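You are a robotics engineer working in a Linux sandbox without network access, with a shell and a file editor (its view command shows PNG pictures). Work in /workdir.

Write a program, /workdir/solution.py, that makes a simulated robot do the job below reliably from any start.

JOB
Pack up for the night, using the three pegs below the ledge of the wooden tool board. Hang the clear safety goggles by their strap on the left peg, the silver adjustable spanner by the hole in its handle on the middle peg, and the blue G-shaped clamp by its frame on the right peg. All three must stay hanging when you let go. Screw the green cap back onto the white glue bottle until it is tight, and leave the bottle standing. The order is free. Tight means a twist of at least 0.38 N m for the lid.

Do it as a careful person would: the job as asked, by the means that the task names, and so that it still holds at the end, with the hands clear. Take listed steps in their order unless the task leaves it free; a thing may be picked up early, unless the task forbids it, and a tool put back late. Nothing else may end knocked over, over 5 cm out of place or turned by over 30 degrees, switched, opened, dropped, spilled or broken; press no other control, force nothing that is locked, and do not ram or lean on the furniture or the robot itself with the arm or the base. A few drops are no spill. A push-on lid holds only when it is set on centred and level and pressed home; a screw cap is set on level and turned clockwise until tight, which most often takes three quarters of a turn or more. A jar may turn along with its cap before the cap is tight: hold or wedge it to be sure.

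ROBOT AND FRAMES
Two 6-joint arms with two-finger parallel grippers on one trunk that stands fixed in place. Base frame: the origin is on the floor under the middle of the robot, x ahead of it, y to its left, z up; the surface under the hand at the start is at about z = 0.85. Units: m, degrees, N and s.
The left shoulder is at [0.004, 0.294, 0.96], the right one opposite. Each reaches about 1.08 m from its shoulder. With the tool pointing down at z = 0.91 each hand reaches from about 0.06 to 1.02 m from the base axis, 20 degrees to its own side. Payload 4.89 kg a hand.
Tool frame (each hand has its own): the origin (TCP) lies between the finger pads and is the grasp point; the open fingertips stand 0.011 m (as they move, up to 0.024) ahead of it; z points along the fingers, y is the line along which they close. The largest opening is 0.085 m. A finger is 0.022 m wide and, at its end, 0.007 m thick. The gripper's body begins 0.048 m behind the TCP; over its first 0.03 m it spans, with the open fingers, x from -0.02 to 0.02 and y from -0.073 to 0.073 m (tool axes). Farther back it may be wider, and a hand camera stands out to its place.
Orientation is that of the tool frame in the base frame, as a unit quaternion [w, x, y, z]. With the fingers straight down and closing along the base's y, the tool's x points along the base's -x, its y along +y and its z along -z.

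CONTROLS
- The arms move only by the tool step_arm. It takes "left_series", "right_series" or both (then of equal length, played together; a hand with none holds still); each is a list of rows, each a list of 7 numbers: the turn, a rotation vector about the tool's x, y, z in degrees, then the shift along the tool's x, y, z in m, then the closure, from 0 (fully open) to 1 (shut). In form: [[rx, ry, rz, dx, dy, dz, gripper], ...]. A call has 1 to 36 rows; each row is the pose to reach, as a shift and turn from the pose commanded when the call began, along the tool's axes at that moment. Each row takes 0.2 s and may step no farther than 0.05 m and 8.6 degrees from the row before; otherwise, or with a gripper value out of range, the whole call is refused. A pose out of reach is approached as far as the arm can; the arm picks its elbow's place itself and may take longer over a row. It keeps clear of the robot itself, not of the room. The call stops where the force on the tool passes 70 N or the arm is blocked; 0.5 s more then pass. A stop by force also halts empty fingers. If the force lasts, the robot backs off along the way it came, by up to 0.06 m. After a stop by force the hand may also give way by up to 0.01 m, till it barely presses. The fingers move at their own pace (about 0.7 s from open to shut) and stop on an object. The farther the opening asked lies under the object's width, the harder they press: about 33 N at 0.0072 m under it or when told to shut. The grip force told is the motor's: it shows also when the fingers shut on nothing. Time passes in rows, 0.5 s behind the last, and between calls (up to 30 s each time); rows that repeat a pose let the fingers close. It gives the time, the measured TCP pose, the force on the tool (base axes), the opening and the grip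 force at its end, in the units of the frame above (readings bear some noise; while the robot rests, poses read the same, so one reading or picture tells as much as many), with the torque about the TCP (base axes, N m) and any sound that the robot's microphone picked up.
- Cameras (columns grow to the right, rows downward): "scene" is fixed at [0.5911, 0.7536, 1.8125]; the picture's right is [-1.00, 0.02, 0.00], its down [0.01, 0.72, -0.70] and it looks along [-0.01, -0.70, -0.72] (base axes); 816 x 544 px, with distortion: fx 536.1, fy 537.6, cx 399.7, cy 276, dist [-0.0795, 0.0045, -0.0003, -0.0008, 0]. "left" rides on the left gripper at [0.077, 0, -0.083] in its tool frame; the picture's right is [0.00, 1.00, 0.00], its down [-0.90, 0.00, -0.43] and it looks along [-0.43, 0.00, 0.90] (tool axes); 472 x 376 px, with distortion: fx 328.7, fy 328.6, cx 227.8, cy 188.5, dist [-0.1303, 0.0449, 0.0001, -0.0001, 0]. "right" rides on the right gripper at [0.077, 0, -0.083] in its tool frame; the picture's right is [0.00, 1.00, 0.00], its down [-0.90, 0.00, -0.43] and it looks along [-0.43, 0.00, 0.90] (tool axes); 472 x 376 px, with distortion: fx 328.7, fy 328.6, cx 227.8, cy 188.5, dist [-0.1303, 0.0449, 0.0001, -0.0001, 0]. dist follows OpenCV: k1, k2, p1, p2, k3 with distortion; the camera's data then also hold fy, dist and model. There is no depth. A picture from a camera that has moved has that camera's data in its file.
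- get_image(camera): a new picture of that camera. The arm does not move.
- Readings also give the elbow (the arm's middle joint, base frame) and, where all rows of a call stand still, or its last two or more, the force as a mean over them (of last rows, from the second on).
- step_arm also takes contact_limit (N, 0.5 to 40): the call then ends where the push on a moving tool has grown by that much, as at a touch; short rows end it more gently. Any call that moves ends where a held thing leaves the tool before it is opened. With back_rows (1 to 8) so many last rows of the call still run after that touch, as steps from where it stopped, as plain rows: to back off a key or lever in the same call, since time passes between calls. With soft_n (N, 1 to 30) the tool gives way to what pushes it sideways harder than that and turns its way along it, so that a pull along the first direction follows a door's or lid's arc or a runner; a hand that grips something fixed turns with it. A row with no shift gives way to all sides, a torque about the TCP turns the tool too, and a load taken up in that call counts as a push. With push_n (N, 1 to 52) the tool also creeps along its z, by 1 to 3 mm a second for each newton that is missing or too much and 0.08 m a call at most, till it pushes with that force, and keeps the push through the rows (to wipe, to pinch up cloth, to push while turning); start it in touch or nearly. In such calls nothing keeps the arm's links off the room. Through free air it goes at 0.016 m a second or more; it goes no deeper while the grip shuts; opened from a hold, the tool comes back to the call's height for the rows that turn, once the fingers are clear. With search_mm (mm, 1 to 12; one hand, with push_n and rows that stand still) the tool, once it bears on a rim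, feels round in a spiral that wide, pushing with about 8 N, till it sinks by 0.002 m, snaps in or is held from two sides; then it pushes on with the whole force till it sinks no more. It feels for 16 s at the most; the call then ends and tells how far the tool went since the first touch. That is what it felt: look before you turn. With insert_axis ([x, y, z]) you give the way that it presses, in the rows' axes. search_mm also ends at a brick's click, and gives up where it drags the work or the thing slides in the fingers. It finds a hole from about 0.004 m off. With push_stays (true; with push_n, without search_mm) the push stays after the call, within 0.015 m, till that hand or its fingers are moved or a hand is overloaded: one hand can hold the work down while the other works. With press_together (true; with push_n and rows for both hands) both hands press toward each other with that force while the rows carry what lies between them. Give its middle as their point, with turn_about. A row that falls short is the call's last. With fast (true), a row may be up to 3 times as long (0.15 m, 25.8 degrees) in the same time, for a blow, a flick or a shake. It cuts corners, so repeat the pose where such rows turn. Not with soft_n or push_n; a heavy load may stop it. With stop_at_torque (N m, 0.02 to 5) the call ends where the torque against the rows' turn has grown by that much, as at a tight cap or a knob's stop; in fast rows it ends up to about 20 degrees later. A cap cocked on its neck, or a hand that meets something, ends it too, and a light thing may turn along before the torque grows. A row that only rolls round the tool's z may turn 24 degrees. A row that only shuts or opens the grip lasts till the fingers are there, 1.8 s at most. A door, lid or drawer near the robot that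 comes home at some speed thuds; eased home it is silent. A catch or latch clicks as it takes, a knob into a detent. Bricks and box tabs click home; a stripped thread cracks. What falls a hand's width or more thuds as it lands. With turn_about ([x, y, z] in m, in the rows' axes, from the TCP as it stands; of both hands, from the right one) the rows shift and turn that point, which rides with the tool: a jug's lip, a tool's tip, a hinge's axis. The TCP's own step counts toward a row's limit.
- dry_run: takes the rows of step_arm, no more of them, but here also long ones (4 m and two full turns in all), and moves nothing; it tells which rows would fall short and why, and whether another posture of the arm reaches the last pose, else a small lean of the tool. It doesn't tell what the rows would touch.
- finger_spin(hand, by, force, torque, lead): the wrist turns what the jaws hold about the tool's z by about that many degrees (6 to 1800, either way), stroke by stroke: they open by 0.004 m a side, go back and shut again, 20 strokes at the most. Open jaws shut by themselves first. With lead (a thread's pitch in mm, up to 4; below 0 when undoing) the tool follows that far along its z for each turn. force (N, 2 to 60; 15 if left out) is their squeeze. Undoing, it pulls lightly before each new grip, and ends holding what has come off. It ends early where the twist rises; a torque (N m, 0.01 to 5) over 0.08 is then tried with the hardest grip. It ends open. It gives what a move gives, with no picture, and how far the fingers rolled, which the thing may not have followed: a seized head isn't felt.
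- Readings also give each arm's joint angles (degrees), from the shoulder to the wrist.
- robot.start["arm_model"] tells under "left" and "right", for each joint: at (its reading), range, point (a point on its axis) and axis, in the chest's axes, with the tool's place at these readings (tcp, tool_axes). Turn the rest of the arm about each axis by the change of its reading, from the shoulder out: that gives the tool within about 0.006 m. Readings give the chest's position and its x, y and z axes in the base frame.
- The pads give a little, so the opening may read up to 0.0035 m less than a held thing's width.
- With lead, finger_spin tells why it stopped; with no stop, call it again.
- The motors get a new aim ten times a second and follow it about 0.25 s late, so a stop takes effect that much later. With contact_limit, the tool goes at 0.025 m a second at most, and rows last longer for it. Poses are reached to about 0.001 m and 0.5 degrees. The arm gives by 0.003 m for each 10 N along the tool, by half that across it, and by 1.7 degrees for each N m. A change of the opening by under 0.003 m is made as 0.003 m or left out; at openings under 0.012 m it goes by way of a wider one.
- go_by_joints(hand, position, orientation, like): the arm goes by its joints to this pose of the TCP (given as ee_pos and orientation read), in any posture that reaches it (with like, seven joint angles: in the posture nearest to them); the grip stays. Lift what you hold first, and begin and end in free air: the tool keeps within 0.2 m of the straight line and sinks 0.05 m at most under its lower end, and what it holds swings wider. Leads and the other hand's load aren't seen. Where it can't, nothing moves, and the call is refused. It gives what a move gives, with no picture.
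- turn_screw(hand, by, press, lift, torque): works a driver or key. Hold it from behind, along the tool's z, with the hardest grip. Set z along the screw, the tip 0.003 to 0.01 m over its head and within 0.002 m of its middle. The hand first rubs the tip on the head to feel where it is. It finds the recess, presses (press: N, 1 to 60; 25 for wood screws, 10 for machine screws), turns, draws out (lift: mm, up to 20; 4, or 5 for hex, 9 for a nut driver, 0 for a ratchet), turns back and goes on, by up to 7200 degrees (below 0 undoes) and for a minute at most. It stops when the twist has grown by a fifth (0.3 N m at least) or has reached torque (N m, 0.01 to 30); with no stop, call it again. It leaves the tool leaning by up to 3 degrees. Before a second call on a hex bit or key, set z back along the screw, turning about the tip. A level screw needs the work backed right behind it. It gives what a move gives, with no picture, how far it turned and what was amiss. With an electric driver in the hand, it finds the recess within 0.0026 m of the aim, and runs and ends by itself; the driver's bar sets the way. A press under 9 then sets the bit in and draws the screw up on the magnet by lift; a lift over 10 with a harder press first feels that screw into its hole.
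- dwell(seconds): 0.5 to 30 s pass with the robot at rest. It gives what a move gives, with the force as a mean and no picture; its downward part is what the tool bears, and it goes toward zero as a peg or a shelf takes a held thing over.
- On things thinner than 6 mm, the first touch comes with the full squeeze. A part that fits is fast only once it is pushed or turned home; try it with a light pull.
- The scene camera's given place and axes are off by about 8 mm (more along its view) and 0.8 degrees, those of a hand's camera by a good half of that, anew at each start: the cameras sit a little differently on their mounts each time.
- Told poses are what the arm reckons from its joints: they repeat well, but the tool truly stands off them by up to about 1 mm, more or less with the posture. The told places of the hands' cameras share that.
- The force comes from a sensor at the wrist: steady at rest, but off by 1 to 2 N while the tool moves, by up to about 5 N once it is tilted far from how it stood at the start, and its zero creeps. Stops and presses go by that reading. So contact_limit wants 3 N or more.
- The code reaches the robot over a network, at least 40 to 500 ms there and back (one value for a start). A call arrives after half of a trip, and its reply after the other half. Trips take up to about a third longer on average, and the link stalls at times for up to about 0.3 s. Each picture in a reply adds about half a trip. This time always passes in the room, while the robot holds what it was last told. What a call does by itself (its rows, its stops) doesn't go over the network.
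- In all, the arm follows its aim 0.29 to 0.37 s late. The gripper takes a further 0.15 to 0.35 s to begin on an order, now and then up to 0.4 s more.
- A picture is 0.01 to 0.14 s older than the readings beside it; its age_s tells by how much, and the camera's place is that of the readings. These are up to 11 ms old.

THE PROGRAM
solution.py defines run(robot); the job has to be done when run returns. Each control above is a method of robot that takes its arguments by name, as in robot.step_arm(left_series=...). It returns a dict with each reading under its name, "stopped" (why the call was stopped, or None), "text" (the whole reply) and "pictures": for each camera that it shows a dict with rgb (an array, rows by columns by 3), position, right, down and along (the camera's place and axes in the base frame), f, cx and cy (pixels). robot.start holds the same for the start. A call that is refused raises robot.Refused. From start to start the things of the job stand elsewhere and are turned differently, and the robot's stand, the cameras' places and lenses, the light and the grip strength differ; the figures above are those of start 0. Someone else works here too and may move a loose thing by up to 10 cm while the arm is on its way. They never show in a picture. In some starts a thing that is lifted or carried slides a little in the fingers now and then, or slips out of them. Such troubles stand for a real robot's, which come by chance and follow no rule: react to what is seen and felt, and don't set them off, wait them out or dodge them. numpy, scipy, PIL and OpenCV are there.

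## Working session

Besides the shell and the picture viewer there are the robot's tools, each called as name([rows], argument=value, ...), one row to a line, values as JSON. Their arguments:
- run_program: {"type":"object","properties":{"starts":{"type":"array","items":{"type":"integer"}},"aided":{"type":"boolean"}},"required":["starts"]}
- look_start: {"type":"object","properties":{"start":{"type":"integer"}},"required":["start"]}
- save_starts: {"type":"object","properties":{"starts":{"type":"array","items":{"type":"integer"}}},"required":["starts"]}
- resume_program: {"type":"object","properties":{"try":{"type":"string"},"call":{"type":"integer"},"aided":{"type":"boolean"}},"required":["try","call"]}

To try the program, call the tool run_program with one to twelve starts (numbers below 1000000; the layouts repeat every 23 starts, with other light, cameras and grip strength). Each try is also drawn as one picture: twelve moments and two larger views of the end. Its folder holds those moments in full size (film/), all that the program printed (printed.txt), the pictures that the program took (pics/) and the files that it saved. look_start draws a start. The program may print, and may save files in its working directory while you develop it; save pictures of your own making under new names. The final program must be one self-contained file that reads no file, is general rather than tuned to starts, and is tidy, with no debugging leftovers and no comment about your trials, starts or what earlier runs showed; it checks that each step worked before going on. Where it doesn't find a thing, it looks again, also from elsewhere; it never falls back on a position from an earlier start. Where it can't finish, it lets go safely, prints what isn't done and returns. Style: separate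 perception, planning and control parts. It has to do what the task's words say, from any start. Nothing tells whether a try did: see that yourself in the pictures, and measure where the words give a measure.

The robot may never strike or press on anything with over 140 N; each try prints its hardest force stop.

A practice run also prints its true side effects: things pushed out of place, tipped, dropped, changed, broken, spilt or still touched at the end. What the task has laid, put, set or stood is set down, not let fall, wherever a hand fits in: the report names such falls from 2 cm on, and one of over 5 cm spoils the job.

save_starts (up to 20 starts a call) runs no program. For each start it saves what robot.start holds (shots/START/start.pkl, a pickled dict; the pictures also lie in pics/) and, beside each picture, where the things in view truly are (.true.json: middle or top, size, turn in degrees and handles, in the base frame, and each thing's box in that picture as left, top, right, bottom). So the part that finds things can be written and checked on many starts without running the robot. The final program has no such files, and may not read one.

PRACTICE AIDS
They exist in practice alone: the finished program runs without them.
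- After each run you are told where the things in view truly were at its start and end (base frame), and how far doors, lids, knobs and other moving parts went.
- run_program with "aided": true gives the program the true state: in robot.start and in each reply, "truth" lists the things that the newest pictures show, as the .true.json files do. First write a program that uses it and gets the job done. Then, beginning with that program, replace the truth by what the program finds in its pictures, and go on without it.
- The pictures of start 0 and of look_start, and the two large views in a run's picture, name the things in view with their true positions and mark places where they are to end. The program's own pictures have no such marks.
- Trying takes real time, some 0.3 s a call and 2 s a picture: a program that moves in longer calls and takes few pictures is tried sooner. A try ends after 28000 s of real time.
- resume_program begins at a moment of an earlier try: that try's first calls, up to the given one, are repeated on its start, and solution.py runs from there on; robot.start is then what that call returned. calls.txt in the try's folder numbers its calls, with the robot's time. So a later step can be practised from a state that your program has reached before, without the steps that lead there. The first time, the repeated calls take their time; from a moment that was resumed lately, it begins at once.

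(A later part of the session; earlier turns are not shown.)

```bash
cd /workdir && wc -l src/*.py && cat src/10_geometry.py src/20_camera.py src/30_fit.py
```

```text
   92 src/10_geometry.py
  116 src/20_camera.py
  135 src/30_fit.py
  193 src/35_shapes.py
   59 src/38_pegs.py
   50 src/40_measure.py
  113 src/50_kinematics.py
  253 src/60_planning.py
  113 src/70_arm.py
  526 src/80_job.py
 1650 total
import itertools
from dataclasses import dataclass, field, replace

import cv2
import numpy as np
from scipy import ndimage, optimize
from scipy.spatial.distance import cdist
from scipy.spatial.transform import Rotation

X, Y, Z = np.eye(3)
HANDS = ("left", "right")


class Setback(Exception):
    """A step did not work out; the caller may try it again."""


# ======================================================================================
# Geometry (poses are 4 x 4 matrices; metres and degrees)
# ======================================================================================

def unit(v):
    v = np.asarray(v, float)
    return v / np.linalg.norm(v)


def rot(axis, degrees):
    return cv2.Rodrigues(unit(axis) * np.radians(degrees))[0]


def rotvec(R):
    return Rotation.from_matrix(R).as_rotvec()


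def heading(degrees):
    return rot(Z, degrees) @ X


def pose(R=np.eye(3), p=(0, 0, 0)):
    T = np.eye(4)
    T[:3, :3], T[:3, 3] = R, p
    return T


def small_pose(v):
    """The pose made of the shift v[:3] and the rotation vector v[3:6] (radians)."""
    return pose(cv2.Rodrigues(np.asarray(v[3:6], float))[0], v[:3])


def frame(z, x, p):
    """The pose at p with the given z axis and its x axis as near to x as can be."""
    z = unit(z)
    y = unit(np.cross(z, x))
    return pose(np.c_[np.cross(y, z), y, z], p)


def inverse(T):
    return pose(T[:3, :3].T, -T[:3, :3].T @ T[:3, 3])


def apply(T, points):
    return np.asarray(points, float) @ T[:3, :3].T + T[:3, 3]


def shifted(T, by):
    return pose(T[:3, :3], T[:3, 3] + by)


def gap_between(A, B):
    """Distance and angle between two poses."""
    angle = np.degrees(np.linalg.norm(rotvec(A[:3, :3].T @ B[:3, :3])))
    return np.linalg.norm(A[:3, 3] - B[:3, 3]), angle


def straight(A, B, step, turn):
    """Poses from A (left out) to B, no more than step and turn apart."""
    distance, angle = gap_between(A, B)
    count = int(np.ceil(max(distance / step, angle / turn, 1)))
    spin = rotvec(A[:3, :3].T @ B[:3, :3])
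    return [pose(A[:3, :3] @ cv2.Rodrigues(spin * t)[0], A[:3, 3] + t * (B[:3, 3] - A[:3, 3]))
            for t in np.arange(1, count + 1) / count]


def circle(radius, count=32, centre=(0, 0, 0)):
    a = np.arange(count) * 2 * np.pi / count
    return np.c_[radius * np.cos(a), radius * np.sin(a), np.zeros(count)] + centre


def arc(centre, radii, start, end, count=12):
    """Points on a circle or an ellipse in the plane, from one angle to another."""
    a = np.radians(np.linspace(start, end, count))
    return np.c_[np.cos(a), np.sin(a)] * radii + centre


# ======================================================================================
# Perception: cameras
# ======================================================================================

# Where a hand's camera is meant to sit on its gripper; each real one sits a little off.
CAMERA_ON_TOOL = frame([-0.43, 0, 0.903], Y, [0.077, 0, -0.083])
FINGER_ROW = 245                # the hand's own fingers fill the picture below this row


class View:
    """One picture of a hand's camera, with the place it was taken from."""

    def __init__(self, picture, mount):
        self.rgb = picture["rgb"]
        self.K = np.array([[picture["f"], 0, picture["cx"]],
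                           [0, picture["fy"], picture["cy"]], [0, 0, 1.0]])
        self.dist = np.array(picture["dist"], float)
        self.told = frame(picture["along"], picture["right"], picture["position"])
        self.tool = self.told @ inverse(CAMERA_ON_TOOL)
        self.mount = mount

    @property
    def T(self):
        return self.told @ self.mount

    def normalised(self, pixels):
        pixels = np.asarray(pixels, float).reshape(-1, 1, 2)
        flat = cv2.undistortPointsIter(pixels, self.K, self.dist, None, None, (3, 20, 1e-6))
        return np.c_[flat.reshape(-1, 2), np.ones(len(pixels))]

    def rays(self, pixels):
        rays = self.normalised(pixels) @ self.T[:3, :3].T
        return rays / np.linalg.norm(rays, axis=1, keepdims=True)

    def depth(self, points):
        return (np.asarray(points) - self.T[:3, 3]) @ self.T[:3, 2]

    def project(self, points):
        """The pixels of points; those behind or far beside the camera land off the picture."""
        local = apply(inverse(self.T), points)
        flat = local[..., :2] / np.maximum(local[..., 2:], 1e-4)
        r2 = np.minimum((flat * flat).sum(-1, keepdims=True), 2.0)
        bend = 1 + r2 * (self.dist[0] + r2 * (self.dist[1] + r2 * self.dist[4]))
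        return flat * bend * np.diag(self.K)[:2] + self.K[:2, 2]

    def shows(self, points):
        pixels = self.project(points)
        return ((pixels > 2) & (pixels < [self.rgb.shape[1] - 3, FINGER_ROW])).all(-1)

    def on_plane(self, pixels, point, normal=Z):
        rays, origin = self.rays(pixels), self.T[:3, 3]
        return origin + rays * (((point - origin) @ normal) / (rays @ normal))[:, None]

    def sample(self, image, points):
        """The values of an image of this view where it shows the points."""
        pixels = self.project(points).astype(np.float32)
        grid = pixels.reshape(-1, pixels.shape[-2], 2)
        values = cv2.remap(image, grid, None, cv2.INTER_LINEAR, borderMode=cv2.BORDER_REPLICATE)
        return values.reshape(pixels.shape[:-1] + image.shape[2:])


def triangulate(views, pixels):
    """The point seen at the pixels, and its worst miss in pixels."""
    A, b = np.zeros((3, 3)), np.zeros(3)
    for view, pixel in zip(views, pixels):
        ray = view.rays(pixel)[0]
        across = np.eye(3) - np.outer(ray, ray)
        A, b = A + across, b + across @ view.T[:3, 3]
    point = np.linalg.lstsq(A, b, rcond=None)[0]
    return point, max(np.linalg.norm(v.project(point) - p) for v, p in zip(views, pixels))


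def match_features(views):
    """For each pair of views: both indices and the directions of the features they share."""
    sift = cv2.SIFT_create(2000, contrastThreshold=0.01, enable_precise_upscale=True)
    found = []
    for view in views:
        points, codes = sift.detectAndCompute(cv2.cvtColor(view.rgb, cv2.COLOR_RGB2GRAY), None)
        found.append((view.normalised([p.pt for p in points]), codes))
    pairs = []
    for i, j in itertools.combinations(range(len(views)), 2):
        nearest = cv2.BFMatcher().knnMatch(found[i][1], found[j][1], k=2)
        good = [a for a, b in nearest if a.distance < 0.8 * b.distance]
        pairs.append((i, j, found[i][0][[m.queryIdx for m in good]],
                      found[j][0][[m.trainIdx for m in good]]))
    return pairs


def calibrate(views, bench_guess):
    """How the camera truly sits on its mount, and the bench's height, from views of the bench.

    Marks on the bench that several views share have to land on one spot of its plane.
    """
    pairs = match_features(views)

    def misses(v, pairs):
        cameras = [view.told @ small_pose(v) for view in views]

        def spots(k, directions):
            rays, origin = directions @ cameras[k][:3, :3].T, cameras[k][:3, 3]
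            return origin[:2] + rays[:, :2] * (bench_guess + v[6] - origin[2]) / rays[:, 2:]

        return [spots(i, a) - spots(j, b) for i, j, a, b in pairs]

    v = np.zeros(7)
    for limit in (0.04, 0.012, 0.005, 0.003, 0.002):
        keep = [np.linalg.norm(m, axis=1) < limit for m in misses(v, pairs)]
        used = [(i, j, a[k], b[k]) for (i, j, a, b), k in zip(pairs, keep)]
        v = optimize.least_squares(
            lambda v: np.r_[np.concatenate(misses(v, used)).ravel(), 0.05 * v], v,
            loss="cauchy", f_scale=limit / 4, x_scale=0.005).x
    if sum(k.sum() for k in keep) < 60:
        raise Setback("too few marks on the bench to calibrate the camera")
    return small_pose(v), bench_guess + v[6]


# ======================================================================================
# Perception: colour cues and outline fitting
# ======================================================================================

def log_colours(view, blur=0.7):
    return np.log(cv2.GaussianBlur(view.rgb.astype(np.float32), (0, 0), blur) + 10)


def coolness(view, blur=0.7):
    """Blue against red: below 0 on wood, near 0 on bare metal, far above 0 on blue paint."""
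    colours = log_colours(view, blur)
    return colours[..., 2] - colours[..., 0]


def blueness(view):
    colours = log_colours(view)
    return np.clip((colours[..., 2] - np.maximum(colours[..., 0], colours[..., 1])) + 0.2, 0, 0.5) * 2


def greenness(view):
    colours = log_colours(view)
    return np.clip(colours[..., 1] - np.maximum(colours[..., 0], colours[..., 2] - 0.1) + 0.1,
                   0, 0.4) * 2.5


def lightness(view):
    return log_colours(view).mean(-1)


def darkness(view):
    return -lightness(view)


def strap_cue(view):
    return np.clip(coolness(view), 0, 0.4) * 2.5


def contrast(view):
    """Two channels in which a metal's edge shows, be it by lightness or by colour."""
    return np.dstack([lightness(view), 3 * coolness(view)])


@dataclass
class Outline:
    """Points on a thing's edge in its own frame, and the way out of the thing at each."""

    points: np.ndarray
    outward: np.ndarray
    ridge: bool = False         # the points run along the middle of a band instead

    @classmethod
    def along(cls, corners, spacing, z=0.0):
        """The outline along a polyline that has the thing to its left."""
        corners = np.asarray(corners, float)
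        run = np.r_[0, np.cumsum(np.linalg.norm(np.diff(corners, axis=0), axis=1))]
        at = np.arange(spacing / 2, run[-1], spacing)
        points = np.stack([np.interp(at, run, c) for c in corners.T], -1)
        way = np.diff(corners, axis=0)[np.searchsorted(run, at) - 1]
        way /= np.linalg.norm(way, axis=1, keepdims=True)
        return cls(np.c_[points, np.full(len(at), z)], np.c_[way[:, 1], -way[:, 0], 0 * at])

    @classmethod
    def disc(cls, radius, count=36, centre=(0, 0, 0)):
        return cls(circle(radius, count, centre), circle(1, count))

    def __add__(self, other):
        return Outline(np.r_[self.points, other.points], np.r_[self.outward, other.outward])

    def inverted(self):
        return Outline(self.points, -self.outward)


def edge_strength(image, pixels, normals, offsets, ridge):
    """How strong an edge, or a ridge, lies across each normal at each offset (pixels) along it.

    In an image of one channel only a fall is an edge; in one of several, any change.
    """
    def at(shift):
        grid = pixels[:, None] + normals[:, None] * (offsets + shift)[:, None]
        return cv2.remap(image, grid.astype(np.float32), None, cv2.INTER_LINEAR,
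                         borderMode=cv2.BORDER_REPLICATE)

    if ridge:
        shifts = np.arange(-24, 24.1, 1.0)
        return sum(at(shift) * np.exp(-(shift / 10) ** 2) for shift in shifts) / 5
    fall = at(-1.0) - at(1.0)
    return np.linalg.norm(fall, axis=-1) if image.ndim == 3 else np.maximum(fall, 0)


def seen_outline(view, outline, T):
    """The pixels of an outline at pose T and its normals there."""
    pixels = view.project(apply(T, outline.points))
    along = view.project(apply(T, outline.points + 1e-4 * np.cross(Z, outline.outward))) - pixels
    out = view.project(apply(T, outline.points + 1e-4 * outline.outward)) - pixels
    normals = along[:, ::-1] * [1, -1]
    normals *= np.sign((normals * out).sum(1))[:, None]
    return pixels, normals / np.maximum(np.linalg.norm(normals, axis=1, keepdims=True), 1e-12)


def fit_outline(views, cue, outline, T, slack, reaches=(6, 3, 2), pivot=None, weakest=0.08):
    """Move the pose T till the outline lies on edges of the cue in all the views.

    slack holds how far T is likely to be off, along (m) and about (degrees) the axes of the
    pivot, or its own. Returns the pose and the share of the visible outline that found an edge.
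    """
    images = [cue(view) for view in views]
    slack = np.r_[slack[:3], np.radians(slack[3:])]
    pivot = T if pivot is None else pivot

    def moved(v):
        return pivot @ small_pose(v * slack) @ inverse(pivot) @ T

    def misses(v):
        points = apply(moved(v), outline.points)
        return np.concatenate([((view.project(points) - pixels) * normals).sum(1)
                               for view, (pixels, normals) in zip(views, targets)])

    v = np.zeros(6)
    for reach in reaches:
        offsets = np.arange(-reach, reach + 0.01, 0.25)
        targets, visible, peaks = [], [], []
        for view, image in zip(views, images):
            pixels, normals = seen_outline(view, outline, moved(v))
            strength = edge_strength(image, pixels, normals, offsets, outline.ridge)
            best = (strength * np.exp(-0.3 * (offsets / reach) ** 2)).argmax(1)
            targets.append((pixels + normals * offsets[best, None], normals))
            visible.extend(view.shows(apply(moved(v), outline.points)))
            peaks.extend(strength[np.arange(len(best)), best])
        weights = np.clip(np.array(peaks) / weakest - 0.5, 0, 1) * visible
        v = optimize.least_squares(lambda v: np.r_[weights * misses(v), v], v,
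                                   loss="cauchy", f_scale=max(reach / 3, 0.7), max_nfev=15).x
    found = (np.abs(misses(v)) < 0.65 * reaches[-1]) & (weights > 0.5)
    return moved(v), found.sum() / max(sum(visible), 15)
```

```bash
cd /workdir && cat src/35_shapes.py src/38_pegs.py src/40_measure.py
```

```text
# ======================================================================================
# Perception: what the things look like
#
# A thing that is to hang has its origin where the peg's axis will pass. Its x axis points
# up when it hangs, and its z axis up when it lies. Cap and bottle have theirs underneath.
# ======================================================================================

@dataclass
class Patch:
    """A flat piece of a thing, at height z, that stands out from a rim round it in a cue."""

    cue: object
    corners: np.ndarray
    z: float = 0.0
    rim: float = 0.009
    weight: float = 1.0


@dataclass
class Shape:
    name: str
    height: float               # of its origin over the bench when it rests there
    patches: list               # to find it by
    outline: Outline            # to measure it by, in this cue:
    cue: object
    balls: np.ndarray           # the room it takes: rows of x, y, z, radius
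    round: bool = False
    two_faced: bool = False     # it looks different when it lies on its other face
    flipped: bool = False

    def mirrored(self):
        flip = np.array([1, -1, 1, 1])
        outline = replace(self.outline, points=self.outline.points * flip[:3],
                          outward=self.outline.outward * flip[:3])
        return replace(self, outline=outline, balls=self.balls * flip, flipped=True,
                       patches=[replace(p, corners=p.corners * flip[:2]) for p in self.patches])


def beads(points, radius, spacing=0.7):
    """Balls along a polyline; the radius may differ from point to point."""
    rows = np.c_[np.asarray(points, float), np.broadcast_to(radius, len(points))]
    run = np.r_[0, np.cumsum(np.linalg.norm(np.diff(rows[:, :3], axis=0), axis=1))]
    at = np.linspace(0, run[-1], int(run[-1] / (spacing * rows[:, 3].mean())) + 2)
    return np.stack([np.interp(at, run, column) for column in rows.T], -1)


def placed(T, balls):
    return np.c_[apply(T, balls[:, :3]), balls[:, 3]]


def level(points, z=0.0):
    return np.c_[points, np.broadcast_to(z, len(points))]


HOLE = Outline.disc(0.00575)
HANDLE = np.r_[[(-0.128, -0.012), (-0.093, -0.009)], arc((0, 0), 0.0116, -90, 90),
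               [(-0.093, 0.009), (-0.128, 0.012)]]


def spanner_shape():
    head = [(-0.138, 0.015), (-0.155, 0.022), (-0.168, 0.029), (-0.183, 0.026), (-0.194, 0.014),
            (-0.169, 0.005), (-0.170, -0.007), (-0.198, 0.002), (-0.197, -0.005),
            (-0.183, -0.020), (-0.163, -0.027), (-0.136, -0.022), (-0.130, -0.012)]
    body = np.r_[HANDLE, head]
    outline = Outline.along(body, 0.003) + HOLE.inverted()
    balls = np.r_[beads([(0, 0, 0), (-0.13, 0, 0)], 0.012),
                  beads(level(arc((-0.165, 0), 0.019, 0, 360)), 0.012)]
    return Shape("spanner", 0.005, [Patch(coolness, body)], outline, contrast, balls,
                 two_faced=True)


def clamp_shape():
    def side(radius):
        return np.r_[[(radius - 0.0105, -0.031)], arc((-0.0105, 0.0005), radius, 0, 90),
                     arc((-0.0805, 0.0005), radius, 90, 180), [(-0.0805 - radius, -0.031)]]

    outline = Outline.along(side(0.038), 0.004) + Outline.along(side(0.016)[::-1], 0.004)
    balls = np.r_[beads(level(side(0.027)), 0.013),
                  beads([(-0.045, -0.0325, 0), (-0.165, -0.0325, 0)], 0.008),
                  beads([(-0.165, -0.06, 0), (-0.165, 0.003, 0)], 0.006)]
    screw = np.array([(-0.128, -0.0285), (-0.161, -0.0285), (-0.161, 0), (-0.168, 0),
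                      (-0.168, -0.058), (-0.161, -0.058), (-0.161, -0.0365), (-0.128, -0.0365)])
    patches = [Patch(blueness, np.r_[side(0.038), side(0.016)[::-1]]),
               Patch(coolness, screw, rim=0.006, weight=0.3)]
    return Shape("clamp", 0.01, patches, outline, blueness, balls, two_faced=True)


def strap_point(angle):
    """The middle of the goggles' strap and its way out of the loop, 0 degrees at the back."""
    c, s = np.cos(np.radians(angle)), np.sin(np.radians(angle))
    point = np.array([0.066 * c - 0.058, 0.081 * s, 0.024 * (1 - c)])
    return point, unit([0.081 * c, 0.066 * s, 0])


def goggles_shape():
    middle, outward = map(np.array, zip(*[strap_point(a) for a in range(-100, 101, 4)]))
    strap = np.r_[middle + 0.003 * outward, (middle - 0.003 * outward)[::-1]][:, :2]
    lens = np.r_[arc((-0.075, 0), (0.075, 0.074), 100, 260),
                 arc((-0.082, 0), (0.024, 0.066), 260, 100)]
    balls = np.r_[beads(middle, 0.011),
                  *[beads(level(arc((-0.075, 0), (0.055, 0.064), 100, 260), z), 0.022)
                    for z in (0.01, 0.045)]]
    return Shape("goggles", 0.01, [Patch(blueness, strap, 0.008), Patch(coolness, lens, 0.055)],
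                 Outline(middle, outward, ridge=True), strap_cue, balls)


def disc_corners(radius):
    return circle(radius)[:, :2]


SPANNER, CLAMP, GOGGLES = spanner_shape(), clamp_shape(), goggles_shape()
CAP_RADIUS, CAP_HEIGHT, NECK_HEIGHT = 0.015, 0.016, 0.168
CAP = Shape("cap", 0.0, [Patch(greenness, disc_corners(0.016), 0.008)],
            Outline.disc(0.016, centre=(0, 0, 0.008)), greenness,
            np.array([[0, 0, 0.008, 0.017]]), round=True)
BOTTLE = Shape("bottle", 0.0,
               [Patch(darkness, disc_corners(0.0105), NECK_HEIGHT, 0.004),
                Patch(greenness, disc_corners(0.03), 0.05, 0.02),
                Patch(greenness, disc_corners(0.03), 0.09, 0.02)],
               Outline.disc(0.01075, centre=(0, 0, NECK_HEIGHT)), darkness,
               np.r_[beads([(0, 0, 0.01), (0, 0, 0.112)], 0.031, 0.4),
                     beads([(0, 0, 0.13), (0, 0, 0.158)], (0.022, 0.016), 0.4)], round=True)


# ======================================================================================
# Perception: finding things
# ======================================================================================

CELL = 0.003


@dataclass
class Sighting:
    shape: Shape
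    T: np.ndarray
    score: float = 0.0

    @property
    def balls(self):
        return placed(self.T, self.shape.balls)

    @property
    def middle(self):
        return self.balls[:, :3].mean(0)


def top_view(views, cue, grid, z):
    """A cue on a level plane: its mean over the views that show each cell."""
    points = np.dstack([grid, np.full(grid.shape[:2], z)])
    total, count = np.zeros((2, *grid.shape[:2]), np.float32)
    for view in views:
        seen = view.shows(points)
        total += seen * view.sample(cue(view), points)
        count += seen
    mean = total / np.maximum(count, 1)
    return np.where(count > 0, mean, np.median(mean[count > 0]) if count.any() else 0)


def patch_scores(image, patch, angle):
    """For each cell: how well the image correlates with the patch, put there at that angle."""
    corners = patch.corners @ rot(Z, angle)[:2, :2].T / CELL
    rim = round(patch.rim / CELL)
    half = int(np.abs(corners).max()) + rim + 2
    fine = np.zeros((4 * (2 * half + 1),) * 2, np.uint8)
    cv2.fillPoly(fine, [np.int32(np.round((corners + half + 0.5) * 4 - 0.5))], 255)
    inside = cv2.resize(fine, (2 * half + 1,) * 2, interpolation=cv2.INTER_AREA) / np.float32(255)
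    support = cv2.dilate(inside, cv2.getStructuringElement(cv2.MORPH_ELLIPSE, (2 * rim + 1,) * 2))
    support /= support.sum()
    template = inside - (inside * support).sum()
    template /= np.sqrt((template ** 2 * support).sum())
    mean, square, match = (cv2.filter2D(i, -1, k) for i, k in
                           ((image, support), (image ** 2, support), (image, template * support)))
    return match / np.sqrt(np.maximum(square - mean ** 2, 0) + 0.05 ** 2)


def search(views, shape, bench_z, low, high):
    """The likeliest pose of a thing on the bench, between the corners low and high."""
    grid = np.dstack(np.meshgrid(*(np.arange(a - 0.15, b + 0.15, CELL) for a, b in zip(low, high))))
    allowed = ((grid >= low) & (grid <= high)).all(-1)
    z = bench_z + shape.height
    images = [top_view(views, p.cue, grid, z + p.z).astype(np.float32) for p in shape.patches]
    best = Sighting(shape, np.eye(4))
    for face in [shape, shape.mirrored()] if shape.two_faced else [shape]:
        for angle in [0] if shape.round else range(0, 360, 5):
            scores = allowed * np.average([patch_scores(image, patch, angle)
                                           for image, patch in zip(images, face.patches)],
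                                          0, [patch.weight for patch in face.patches])
            if scores.max() > best.score:
                spot = grid[np.unravel_index(scores.argmax(), scores.shape)]
                best = Sighting(face, pose(rot(Z, angle), [*spot, z]), scores.max())
    return best


PEG_RADIUS, PEG_LENGTH, PEG_RISE = 0.0045, 0.075, 5.0
PEG_TIP = Outline.disc(PEG_RADIUS, 24)


def grey_dots(view, radius, count=10):
    """Pixels of spots of about that radius (pixels) that are greyer and lighter than the wood."""
    def stands_out(image):
        return (cv2.GaussianBlur(image, (0, 0), 0.5 * radius)
                - cv2.GaussianBlur(image, (0, 0), 2.0 * radius))

    cool = coolness(view)
    strength = np.minimum(stands_out(cool), stands_out(log_colours(view)[..., 2]))
    size = 2 * int(3 * radius) + 1
    plain = ndimage.percentile_filter(cool[::2, ::2], 75, size // 2 + 1).repeat(2, 0).repeat(2, 1)
    peaks = (strength == ndimage.maximum_filter(strength, size)) & (strength > 0.04)
    peaks &= cool - plain[:cool.shape[0], :cool.shape[1]] > 0.08
    rows, columns = np.nonzero(peaks[:FINGER_ROW])
    order = np.argsort(-strength[rows, columns])[:count]
    return np.c_[columns, rows][order].astype(float)


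def peg_frame(tip, inward):
    """A peg's pose: origin at its tip, x up, z out of the board along the peg."""
    rise = np.radians(PEG_RISE)
    return frame(Z * np.sin(rise) - inward * np.cos(rise), Z, tip)


def find_pegs(views):
    """The left, middle and right peg: three grey dots, evenly spaced in a level row."""
    dots = [grey_dots(view, 3.5) for view in views]
    tips = []
    for i, j in itertools.combinations(range(len(views)), 2):
        for a, b in itertools.product(dots[i], dots[j]):
            point, miss = triangulate([views[i], views[j]], [a, b])
            if miss > 3 or not 0.2 < views[i].depth(point) < 0.7:
                continue
            near = [(view, d[np.linalg.norm(d - view.project(point), axis=1).argmin()])
                    for view, d in zip(views, dots) if len(d)]
            near = [(view, d) for view, d in near if np.linalg.norm(d - view.project(point)) < 5]
            if len(near) >= 2:
                tips.append((len(near), triangulate(*zip(*near))[0]))
    distinct = []
    for votes, point in sorted(tips, key=lambda tip: -tip[0]):
        if all(np.linalg.norm(point - other) > 0.03 for _, other in distinct):
            distinct.append((votes, point))
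    rows = []
    for trio in itertools.combinations(sorted(distinct, key=lambda tip: -tip[1][1]), 3):
        left, middle, right = (point for _, point in trio)
        if (np.linalg.norm(left + right - 2 * middle) < 0.03 and abs(left[2] - right[2]) < 0.015
                and left[1] - right[1] > 0.2):
            rows.append((sum(votes for votes, _ in trio), left, middle, right))
    if not rows:
        raise Setback("the three pegs are not to be seen")
    _, *row = max(rows, key=lambda row: row[0])
    inward = unit(np.cross(row[0] - row[2], Z))
    return [fit_outline(views, coolness, PEG_TIP, peg_frame(tip, inward), [0.003] * 3 + [0] * 3,
                        reaches=(2, 2))[0] for tip in row]


# ======================================================================================
# Perception: measuring things that have been found
# ======================================================================================

def measure_on_bench(views, sighting):
    """The sighting made exact; its score is now the share of its outline that was seen."""
    shape = sighting.shape
    pivot = pose(p=sighting.middle)
    T, share = fit_outline(views, shape.cue, shape.outline, sighting.T,
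                           [0.006, 0.006, 0, 0, 0, 0 if shape.round else 6], (12, 6, 3, 3), pivot)
    return Sighting(shape, T, share)


def measure_in_hand(view, shape, grasp):
    """The tool's pose in the frame of the thing it holds, which may have slid between the pads."""
    T, share = fit_outline([view], shape.cue, shape.outline, view.tool @ inverse(grasp),
                           [0.004, 0.001, 0.001, 0.5, 3, 1], (20, 10, 5, 3, 3), view.tool)
    return inverse(T) @ view.tool, share


def measure_hole(view, grasp):
    """The middle of the held spanner's hole, in the camera's frame."""
    T, share = fit_outline([view], contrast, HOLE, view.tool @ inverse(grasp),
                           [0.002, 0.002, 0.0001, 0, 0, 0], (6, 3, 2))
    if share < 0.5:
        raise Setback("the spanner's hole is not to be seen")
    return apply(inverse(view.T), T[:3, 3])


def measure_peg(views, peg):
    """A peg's pose from close by."""
    pixels = []
    for view in views:
        expected = view.project(peg[:3, 3])
        radius = PEG_RADIUS * view.K[0, 0] / view.depth(peg[:3, 3])
        dots = [d for d in grey_dots(view, radius) if np.linalg.norm(d - expected) < 2 * radius]
        pixels.append(dots[0] if dots else expected)
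    start = pose(peg[:3, :3], triangulate(views, pixels)[0])
    T, share = fit_outline(views, coolness, PEG_TIP, start, [0.003] * 3 + [0] * 3, (6, 3, 2))
    if share < 0.5:
        raise Setback("the peg's tip is not to be seen")
    return T


def measure_hanging(view, shape, T):
    """Where a thing hangs that was let go at T, and the share of its outline that was seen."""
    return fit_outline([view], shape.cue, shape.outline, T,
                       [0.002, 0.004, 0.004, 6, 6, 8], (16, 8, 4, 3, 3))
```

```bash
cd /workdir && cat src/50_kinematics.py src/60_planning.py
```

```text
# ======================================================================================
# Planning: the arms and the room they take
# ======================================================================================

OPEN = 0.085
PARK = np.array([-15, -10, 85, 75, 90, 0.0])        # joint angles, out of the other arm's way
WRIST_BEHIND_TCP = 0.242


def fingertips(gap):
    """How far ahead of the TCP the fingertips stand at an opening."""
    return 0.011 + 0.057 * (np.sqrt(1 - ((gap / 2 - 0.005) / 0.057) ** 2) - 0.755)


def hand_balls(gap):
    """The room that the gripper and its camera take, in the tool's frame."""
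    y, tip = gap / 2, fingertips(gap)
    finger = np.r_[*[beads([(x, y + 0.005, tip - 0.006), (x, y + 0.007, tip - 0.035)], 0.008)
                     for x in (-0.005, 0.005)],
                   beads([(0, y + 0.016, tip - 0.05), (0, 0.054, -0.075)], 0.019)]
    return np.r_[finger, finger * [1, -1, 1, 1],
                 beads([(0, -0.018, -0.068), (0, 0.018, -0.068)], 0.022),
                 beads([(0, 0, -0.115), (0, 0, -0.2)], 0.04, 0.5),
                 beads([(-0.044, 0, -0.094), (-0.044, 0, -0.108)], 0.021),
                 beads([(0.05, 0, -0.118), (0.08, 0, -0.099)], (0.012, 0.02))]


def apart(some, others):
    """The least distance between two sets of balls."""
    if not len(some) or not len(others):
        return np.inf
    return (cdist(some[:, :3], others[:, :3]) - some[:, 3:] - others[:, 3]).min()


class Kinematics:
    """Forward and inverse kinematics of one arm, from the robot's own arm model."""

    MOVING = [0, 1, 3, 4, 5, 6]
    SEEDS = [(0, 10, 110, 120, 90, 0), (0, 30, 90, 200, 90, 0), (30, 30, 90, 110, 30, 0)]

    def __init__(self, start, hand):
        model = start["arm_model"][hand]
        chest = pose(np.array(start["chest axes"]).T, start["chest position"])
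        self.zero = np.array(model["at"])[self.MOVING]
        self.limits = np.array(model["range"], float)[self.MOVING] + [2.5, -2.5]
        self.limits[2, 0], self.limits[4] = 14, (15, 165)       # away from the singular postures
        self.points = apply(chest, np.array(model["point"])[self.MOVING])
        self.axes = [unit(chest[:3, :3] @ model["axis"][i]) for i in self.MOVING]
        axes = np.array(model["tool_axes"])
        self.tool = chest @ frame(axes[2], axes[0], model["tcp"])

    def chain(self, q):
        """The tool's pose, and a point on each joint's axis with that axis."""
        R, t, points, axes = np.eye(3), np.zeros(3), [], []
        for point, axis, angle in zip(self.points, self.axes, np.radians(q - self.zero)):
            points.append(R @ point + t)
            axes.append(R @ axis)
            turn = cv2.Rodrigues(axis * angle)[0]
            t, R = t + R @ (point - turn @ point), R @ turn
        return pose(R, t) @ self.tool, np.array(points), np.array(axes)

    def forward(self, q):
        return self.chain(q)[0]

    def solve(self, T, seed):
        """The joint angles nearest to the seed that reach T, limits aside, or None."""
        q = np.array(seed, float)
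        for _ in range(30):
            F, points, axes = self.chain(q)
            error = np.r_[T[:3, 3] - F[:3, 3], 0.3 * rotvec(T[:3, :3] @ F[:3, :3].T)]
            if np.linalg.norm(error) < 1e-4:
                return q
            J = np.r_[np.cross(axes, F[:3, 3] - points).T, 0.3 * axes.T]
            step = J.T @ np.linalg.solve(J @ J.T + 1e-5 * np.eye(6), error)
            q += np.degrees(step) * min(1.0, 0.3 / np.abs(step).max())
        return None

    def allows(self, q):
        return q is not None and ((q > self.limits[:, 0]) & (q < self.limits[:, 1])).all()

    def reach(self, T):
        """Joint angles within the limits that reach T, or None."""
        for seed in np.array(self.SEEDS, float):
            F, _, axes = self.chain(seed)
            seed[5] = np.degrees(rotvec(T[:3, :3] @ F[:3, :3].T) @ axes[5])
            q = self.solve(T, seed)
            if q is not None:
                middle = self.limits.mean(1)
                q = (q - middle + 180) % 360 - 180 + middle
                if self.allows(q):
                    return q
        return None

    def follow(self, poses, step=0.025):
        """Joint angles along straight lines through the poses, or None if they lead out of reach."""
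        path = [self.reach(poses[0])]
        for A, B in zip(poses, poses[1:]):
            for T in straight(A, B, step, 10):
                if not self.allows(path[-1]):
                    return None
                path.append(self.solve(T, path[-1]))
        return path if self.allows(path[-1]) else None

    def balls(self, q, carried):
        """The room taken by the upper arm, by the forearm and wrist, and by what the tool carries."""
        T, (base, shoulder, elbow, forearm, wrist, flange), _ = self.chain(q)
        centre = apply(T, [0, 0, -WRIST_BEHIND_TCP])
        upper = beads([base - 0.1 * Z, base, shoulder, elbow + shoulder - base, elbow], 0.066)
        lower = beads([elbow, forearm, wrist, wrist + 0.2 * (wrist - centre), centre,
                       centre + 0.2 * (centre - flange), flange + 0.2 * (centre - flange)], 0.047)
        return upper, lower, placed(T, carried)


# ======================================================================================
# Planning: the room, and ways through it
# ======================================================================================

TRAVEL_HEIGHT = 0.27            # of the TCP over the bench: above all that stands on it
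CARRY_HEIGHT = 0.34


@dataclass
class Room:
    """What is known of the surroundings."""

    bench_z: float
    pegs: list
    things: dict = field(default_factory=dict)          # the sightings of what is on the bench

    # The bench is cluttered towards the board: (distance before the pegs, height kept over it).
    CLUTTER = [(9.0, 0.0), (0.43, 0.03), (0.33, 0.075), (0.06, 9.0)]

    def before_pegs(self, points):
        peg = self.pegs[1]
        return (points - peg[:3, 3]) @ unit(peg[:3, 2] * [1, 1, 0])

    def clearance(self, balls):
        """How far the balls keep off the bench, its clutter and the board."""
        ahead, height = self.before_pegs(balls[:, :3]), balls[:, 2] - self.bench_z
        return min((np.hypot(np.maximum(ahead - front, 0), np.maximum(height - top, 0))
                    - balls[:, 3]).min() for front, top in self.CLUTTER)

    def balls(self, but=()):
        return np.concatenate([np.zeros((0, 4))] + [sighting.balls for name, sighting
                                                    in self.things.items() if name not in but])

    def over(self, T, height):
        return shifted(T, (self.bench_z + height - T[2, 3]) * Z)


def clearance(kinematics, path, carried, obstacles, room=None):
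    """How far an arm keeps off the obstacles, itself and (if given) the room along a path."""
    least = np.inf
    for q in path:
        upper, lower, tool = kinematics.balls(q, carried)
        moving = np.r_[lower, tool]
        least = min(least, apart(np.r_[upper, moving], obstacles), apart(tool, upper),
                    room.clearance(moving) if room else np.inf)
    return least


def joint_path(stops):
    """Joint angles in small steps from each stop to the next."""
    path = [stops[0]]
    for a, b in zip(stops, stops[1:]):
        path.extend(np.linspace(a, b, int(np.abs(b - a).max() / 1.5) + 2)[1:])
    return path


def plan_route(kinematics, start, goal, carried, obstacles, room):
    """Joint angles that lead clear of everything from start to goal."""
    def raised(q, by):
        higher = kinematics.solve(shifted(kinematics.forward(q), by * Z), q)
        return higher if kinematics.allows(higher) else q

    def free(path):
        return clearance(kinematics, path, carried, obstacles, room)

    wanted = min(0.04, 0.8 * free([start, goal]))
    detours = [[], [raised(goal, 0.1)], [raised(start, 0.1)],
               [raised(start, 0.1), raised(goal, 0.1)], [raised(start, 0.2), raised(goal, 0.2)],
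               [raised(start, 0.1), np.r_[PARK[:5], (start[5] + goal[5]) / 2], raised(goal, 0.1)]]
    paths = [joint_path([start, *detour, goal]) for detour in detours]
    margins = []
    for path in paths:
        margins.append(free(path[::2]))
        if margins[-1] >= wanted > 0:
            return path
    if max(margins) < 0.004:
        raise Setback("there is no free way for the arm")
    return paths[np.argmax(margins)]


def camera_pose(target, distance, along, up):
    """The tool's pose that has its camera look along a direction at the target."""
    along = unit(along)
    return frame(along, np.cross(along, up), target - distance * along) @ inverse(CAMERA_ON_TOOL)


def looking_down(point, height, yaw):
    """The pose of the upright tool that shows the point well above the fingers, from that height."""
    camera = CAMERA_ON_TOOL[:3, 3]
    return frame(-Z, heading(yaw),
                 point + (height + camera[2]) * Z + (0.27 * height - camera[0]) * heading(yaw))


def survey_poses(side, bench_z):
    """Where a hand (side: 1 left, -1 right) looks first: at the board, and at its half of the bench.

    The views of the bench go round it, which is what tells how the camera sits on its mount.
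    """
    board = []
    for x, y, z in ((0.55, 0.2, 1.25), (0.58, 0.02, 1.2), (0.66, 0.14, 1.28)):
        along = np.array([1.0 - x, 0, 1.22 - z])
        board.append(camera_pose(np.array([1.0, side * y, 1.22]), 1.0 - x, along, -Z))
    bench = []
    for x, y, yaw, tilt in ((0.42, 0.2, 290, 30), (0.42, 0.12, 250, 0), (0.46, 0.2, 180, 42),
                            (0.42, 0.3, 170, 5), (0.42, 0.25, 90, 20), (0.42, 0.2, 20, 5)):
        up = heading(side * yaw)
        along = -Z - np.tan(np.radians(tilt)) * up
        bench.append(camera_pose(np.array([x, side * y - 0.07, bench_z]), 0.445, along, up))
    return board, bench


# ======================================================================================
# Planning: grasps, and poses at the pegs
# ======================================================================================

@dataclass
class Handling:
    """How a thing is gripped and hung."""

    opening: float              # of the fingers round it
    widths: tuple               # least and most that they read when they hold it
    peg: int = 0
    depth: float = 0.0          # how far it goes onto the peg
    entry: tuple = (0, 0, 0)    # the middle of its opening, where the peg goes through
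    pitch: float = 0.0          # how it leans from square to the peg when it hangs
    roll: float = 0.0           # and how it is turned round the peg


HANDLING = {
    "goggles": Handling(0.034, (0.002, 0.009), 0, 0.034, (-0.022, 0, 0), pitch=-7),
    "spanner": Handling(0.04, (0.015, 0.026), 1, 0.03),
    "clamp": Handling(0.046, (0.018, 0.027), 2, 0.038, (-0.02, -0.006, 0), pitch=-3, roll=-4),
    "cap": Handling(0.05, (0.026, 0.033)),
    "bottle": Handling(OPEN, (0.053, 0.063)),
}


def grasps(shape, mount):
    """The tool's poses in a thing's frame, best first, with the fingertips on the bench."""
    def on_bench(z, x, point):
        z = unit(z)
        T = frame(z, x, [point[0], point[1], -shape.height])
        return shifted(T, -fingertips(HANDLING[shape.name].opening) * z)

    if shape.name == "spanner":
        # The hand leans so that its camera looks straight through the hole.
        T = on_bench(rot(Y, -7) @ -Z, X, [0, 0])
        return [shifted(T, -apply(T, (CAMERA_ON_TOOL @ mount)[:3, 3])[0] * X)]
    if shape.name == "clamp":
        y = -0.0275 if shape.flipped else 0.0275
        return [on_bench(-Z, X, [x, y]) for x in (-0.06, -0.07, -0.048, -0.038)]
    if shape.name == "goggles":
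        found = []
        for angle in (43, -43, 55, -55, 33, -33):
            point, outward = strap_point(angle)
            towards_back = np.sign(angle) * np.cross(outward, Z)
            found.append(on_bench(0.17 * outward - Z, towards_back, point + 0.003 * outward))
        return found
    return [on_bench(-Z, heading(yaw), [0, 0]) for yaw in range(0, 360, 15)]


def plan_pick(kinematics, mount, sighting, obstacles, room):
    """The grasp that keeps best clear of the obstacles, and that clearance. None if out of reach.

    The grasp is given twice: as the hand comes, and as it is once the pads have squared the thing.
    """
    shape, best = sighting.shape, None
    carried = hand_balls(HANDLING[shape.name].opening)
    for askew in (0, 8, -8):
        for rank, grasp in enumerate(grasps(shape, mount)):
            coming = pose(rot(Z, askew) @ grasp[:3, :3], grasp[:3, 3])
            T = sighting.T @ coming
            stops = [room.over(T, TRAVEL_HEIGHT), T]
            path = kinematics.follow(stops + [T @ QUARTER_TURN] if shape.round else stops)
            if path is None:
                continue
            margin = clearance(kinematics, path, carried, obstacles)
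            worth = min(margin, 0.03) - (0.0002 if shape.round else 0.002) * rank
            if best is None or worth > best[0]:
                best = worth, margin, coming, grasp
        if best:
            return best[1:]
    return None


PICK_MARGIN = 0.008
QUARTER_TURN = pose(rot(Z, 90))
STAND_OFF = 0.15


def plan_hang(kinematics, peg, shape, grasp):
    """The pose in which to hang a thing: as it hangs by itself, or as near as the arm can."""
    how = HANDLING[shape.name]
    natural = -how.roll if shape.flipped else how.roll
    options = itertools.product((0, 5, -5, 8, -8, 12, -12, 17, -17, 24, -24), (0, 4, -4, 8, -8))
    for roll, yaw in sorted(options, key=lambda option: abs(option[0]) + 3 * abs(option[1])):
        hung = peg @ pose(rot(X, yaw) @ rot(Y, how.pitch) @ rot(Z, natural + roll),
                          [0, 0, -how.depth])
        near = shifted(hung, (how.depth + 0.03) * peg[:3, 2])
        stops = [hung, hung @ pose(p=-entry_point(shape)), shifted(near, 0.03 * peg[:3, 1]),
                 shifted(near, -0.03 * peg[:3, 1]), shifted(hung, (how.depth + STAND_OFF) * peg[:3, 2])]
        if kinematics.follow([T @ grasp for T in stops], 0.1):
            return hung
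    return None


def entry_point(shape):
    return np.array(HANDLING[shape.name].entry) * [1, -1 if shape.flipped else 1, 1]


def plan_bottle_hold(kinematics, places, obstacles, room):
    """A hold from the side, camera underneath, that works with the bottle at each of the places.

    Returns the tool's poses at the first place: before the bottle, and round it.
    """
    best = None
    for yaw in range(0, 360, 10):
        z = heading(yaw) - np.tan(np.radians(25)) * Z
        holds = [frame(z, -Z, place + 0.088 * Z - 0.004 * unit(z)) for place in places]
        before = shifted(holds[0], -0.085 * heading(yaw))
        path = kinematics.follow([before, *holds, shifted(holds[-1], -0.085 * heading(yaw))], 0.05)
        if path is None:
            continue
        margin = clearance(kinematics, path, hand_balls(OPEN), obstacles, room)
        wrist = kinematics.chain(path[0])[1][3:5].mean(0)
        # Best is a wrist that keeps high over the bench, on the side away from the other arm's base.
        worth = (min(margin, 0.015) + 0.1 * min(wrist[2] - room.bench_z, 0.2)
                 - 0.015 * (path[0][4] > 90) - 4e-5 * abs(path[0][2] - 90))
        if margin > 0.003 and (best is None or worth > best[0]):
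            best = worth, before, holds[0]
    if best is None:
        raise Setback("there is no room to take hold of the bottle")
    return best[1:]


def plan_bottle_place(room, blocked):
    """The nearest free place for the bottle that is out of the way of the balls in blocked."""
    bottle, others = room.things["bottle"], room.balls(but=["bottle"])
    best = None
    for distance, yaw in itertools.product((0.02, 0.03, 0.045, 0.07, 0.1), range(0, 360, 15)):
        place = bottle.T[:3, 3] + distance * heading(yaw)
        way = np.linspace(bottle.T[:3, 3], place, 5)[2:]
        balls = [placed(pose(p=point), BOTTLE.balls) for point in way]
        margin = min(apart(balls[-1], blocked) - PICK_MARGIN, *(apart(b, others) for b in balls))
        worth = min(margin, 0.015) - 0.1 * distance - (distance > 0.05) * 0.008
        if margin > 0.004 and 0.48 < room.before_pegs(place) < 0.675:
            if best is None or worth > best[0]:
                best = worth, place
    if best is None:
        raise Setback("there is no free place to set the bottle aside")
    return best[1]
```

```bash
cd /workdir && cat src/70_arm.py
```

```text
# ======================================================================================
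# Control: one arm
# ======================================================================================

@dataclass
class Load:
    """A thing in the fingers."""

    shape: Shape
    grasp: np.ndarray           # the tool's pose in the thing's frame
    source: np.ndarray          # the thing's pose where it was taken from


class Arm:
    """Moves one arm and its fingers, and reads its sensors."""

    def __init__(self, robot, hand):
        self.robot, self.hand = robot, hand
        self.kinematics = Kinematics(robot.start, hand)
        self.mount = np.eye(4)
        self.bias = np.zeros(3)     # from the told pose to the one that the pictures are placed by
        self.opening = OPEN
        self.load = None
        self.read(robot.start)

    def read(self, reply):
        w, *xyz = reply[f"{self.hand}_orientation"]
        self.T = pose(Rotation.from_quat([*xyz, w]).as_matrix(),
                      reply[f"{self.hand}_ee_pos"] + self.bias)
        self.q = np.array(reply[f"{self.hand}_joint angles"])[Kinematics.MOVING]
        self.moment = np.array(reply[f"{self.hand}_moment"])
        self.gap = reply[f"{self.hand}_finger_gap"]

    def look(self):
        view = View(self.robot.get_image(camera=self.hand)["pictures"][self.hand], self.mount)
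        self.bias = self.bias + view.tool[:3, 3] - self.T[:3, 3]
        self.T = view.tool
        self.robot.keep(view, self)  # DEV
        return view

    def wait(self, seconds=0.5):
        self.read(self.robot.dwell(seconds=seconds))

    def carried(self):
        """The room that the hand and its load take, in the tool's frame."""
        balls = hand_balls(self.gap)
        return np.r_[balls, placed(inverse(self.load.grasp), self.load.shape.balls)] \
            if self.load else balls

    def balls(self):
        return np.concatenate(self.kinematics.balls(self.q, self.carried()))

    def holds(self, name):
        least, most = HANDLING[name].widths
        return least < self.gap < most

    def play(self, poses, **options):
        """Take the tool through the poses, one to a row. Returns why it stopped early, or None."""
        while poses:
            rows = []
            for T in poses[:36]:
                step = inverse(self.T) @ T
                turn = np.degrees(rotvec(step[:3, :3]))
                if np.linalg.norm(turn) > 165:
                    break
                rows.append([*turn.tolist(), *step[:3, 3].tolist(), float(1 - self.opening / OPEN)])
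            poses = poses[len(rows):]
            reply = self.robot.step_arm(**{f"{self.hand}_series": rows}, **options)
            self.read(reply)
            if self.load and not self.holds(self.load.shape.name):
                raise Setback(f"the {self.load.shape.name} has slipped in the fingers")
            if reply["stopped"]:
                if not options:
                    raise Setback(f"the {self.hand} arm was {reply['stopped']}")
                return reply["stopped"]
        return None

    def move(self, *stops, step=0.03):
        """Go in straight lines through the stops."""
        ends = [self.T, *stops]
        self.play([T for A, B in zip(ends, stops) for T in straight(A, B, step, 7.5)])

    def feel(self, goal, force=4.0, step=0.001):
        """Go slowly towards the goal; tells whether something was touched on the way."""
        return self.play(straight(self.T, goal, step, 2), contact_limit=force) is not None

    def follow(self, path):
        """Go along joint angles that lie close together."""
        poses, rows = [self.kinematics.forward(q) for q in path], [self.T]
        for here, further in zip(poses, poses[1:]):
            if len(straight(rows[-1], further, 0.04, 7.5)) > 1:
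                rows.append(here)
        self.play([T for A, B in zip(rows, rows[1:] + poses[-1:]) for T in straight(A, B, 0.045, 8)])
        if np.abs(self.q - path[-1]).max() > 15:
            raise Setback(f"the {self.hand} arm did not get where it was sent")

    def grip(self, opening):
        self.opening = float(np.clip(opening, 0, OPEN))
        self.play([self.T])

    def take(self, load, opening=0.0):
        self.grip(opening)
        if not self.holds(load.shape.name):
            raise Setback(f"the fingers missed the {load.shape.name}")
        self.load = load

    def release(self, opening):
        """Ease the fingers off the load, then open them wide."""
        self.load = None
        self.grip(self.gap + 0.008)
        self.grip(opening)
```

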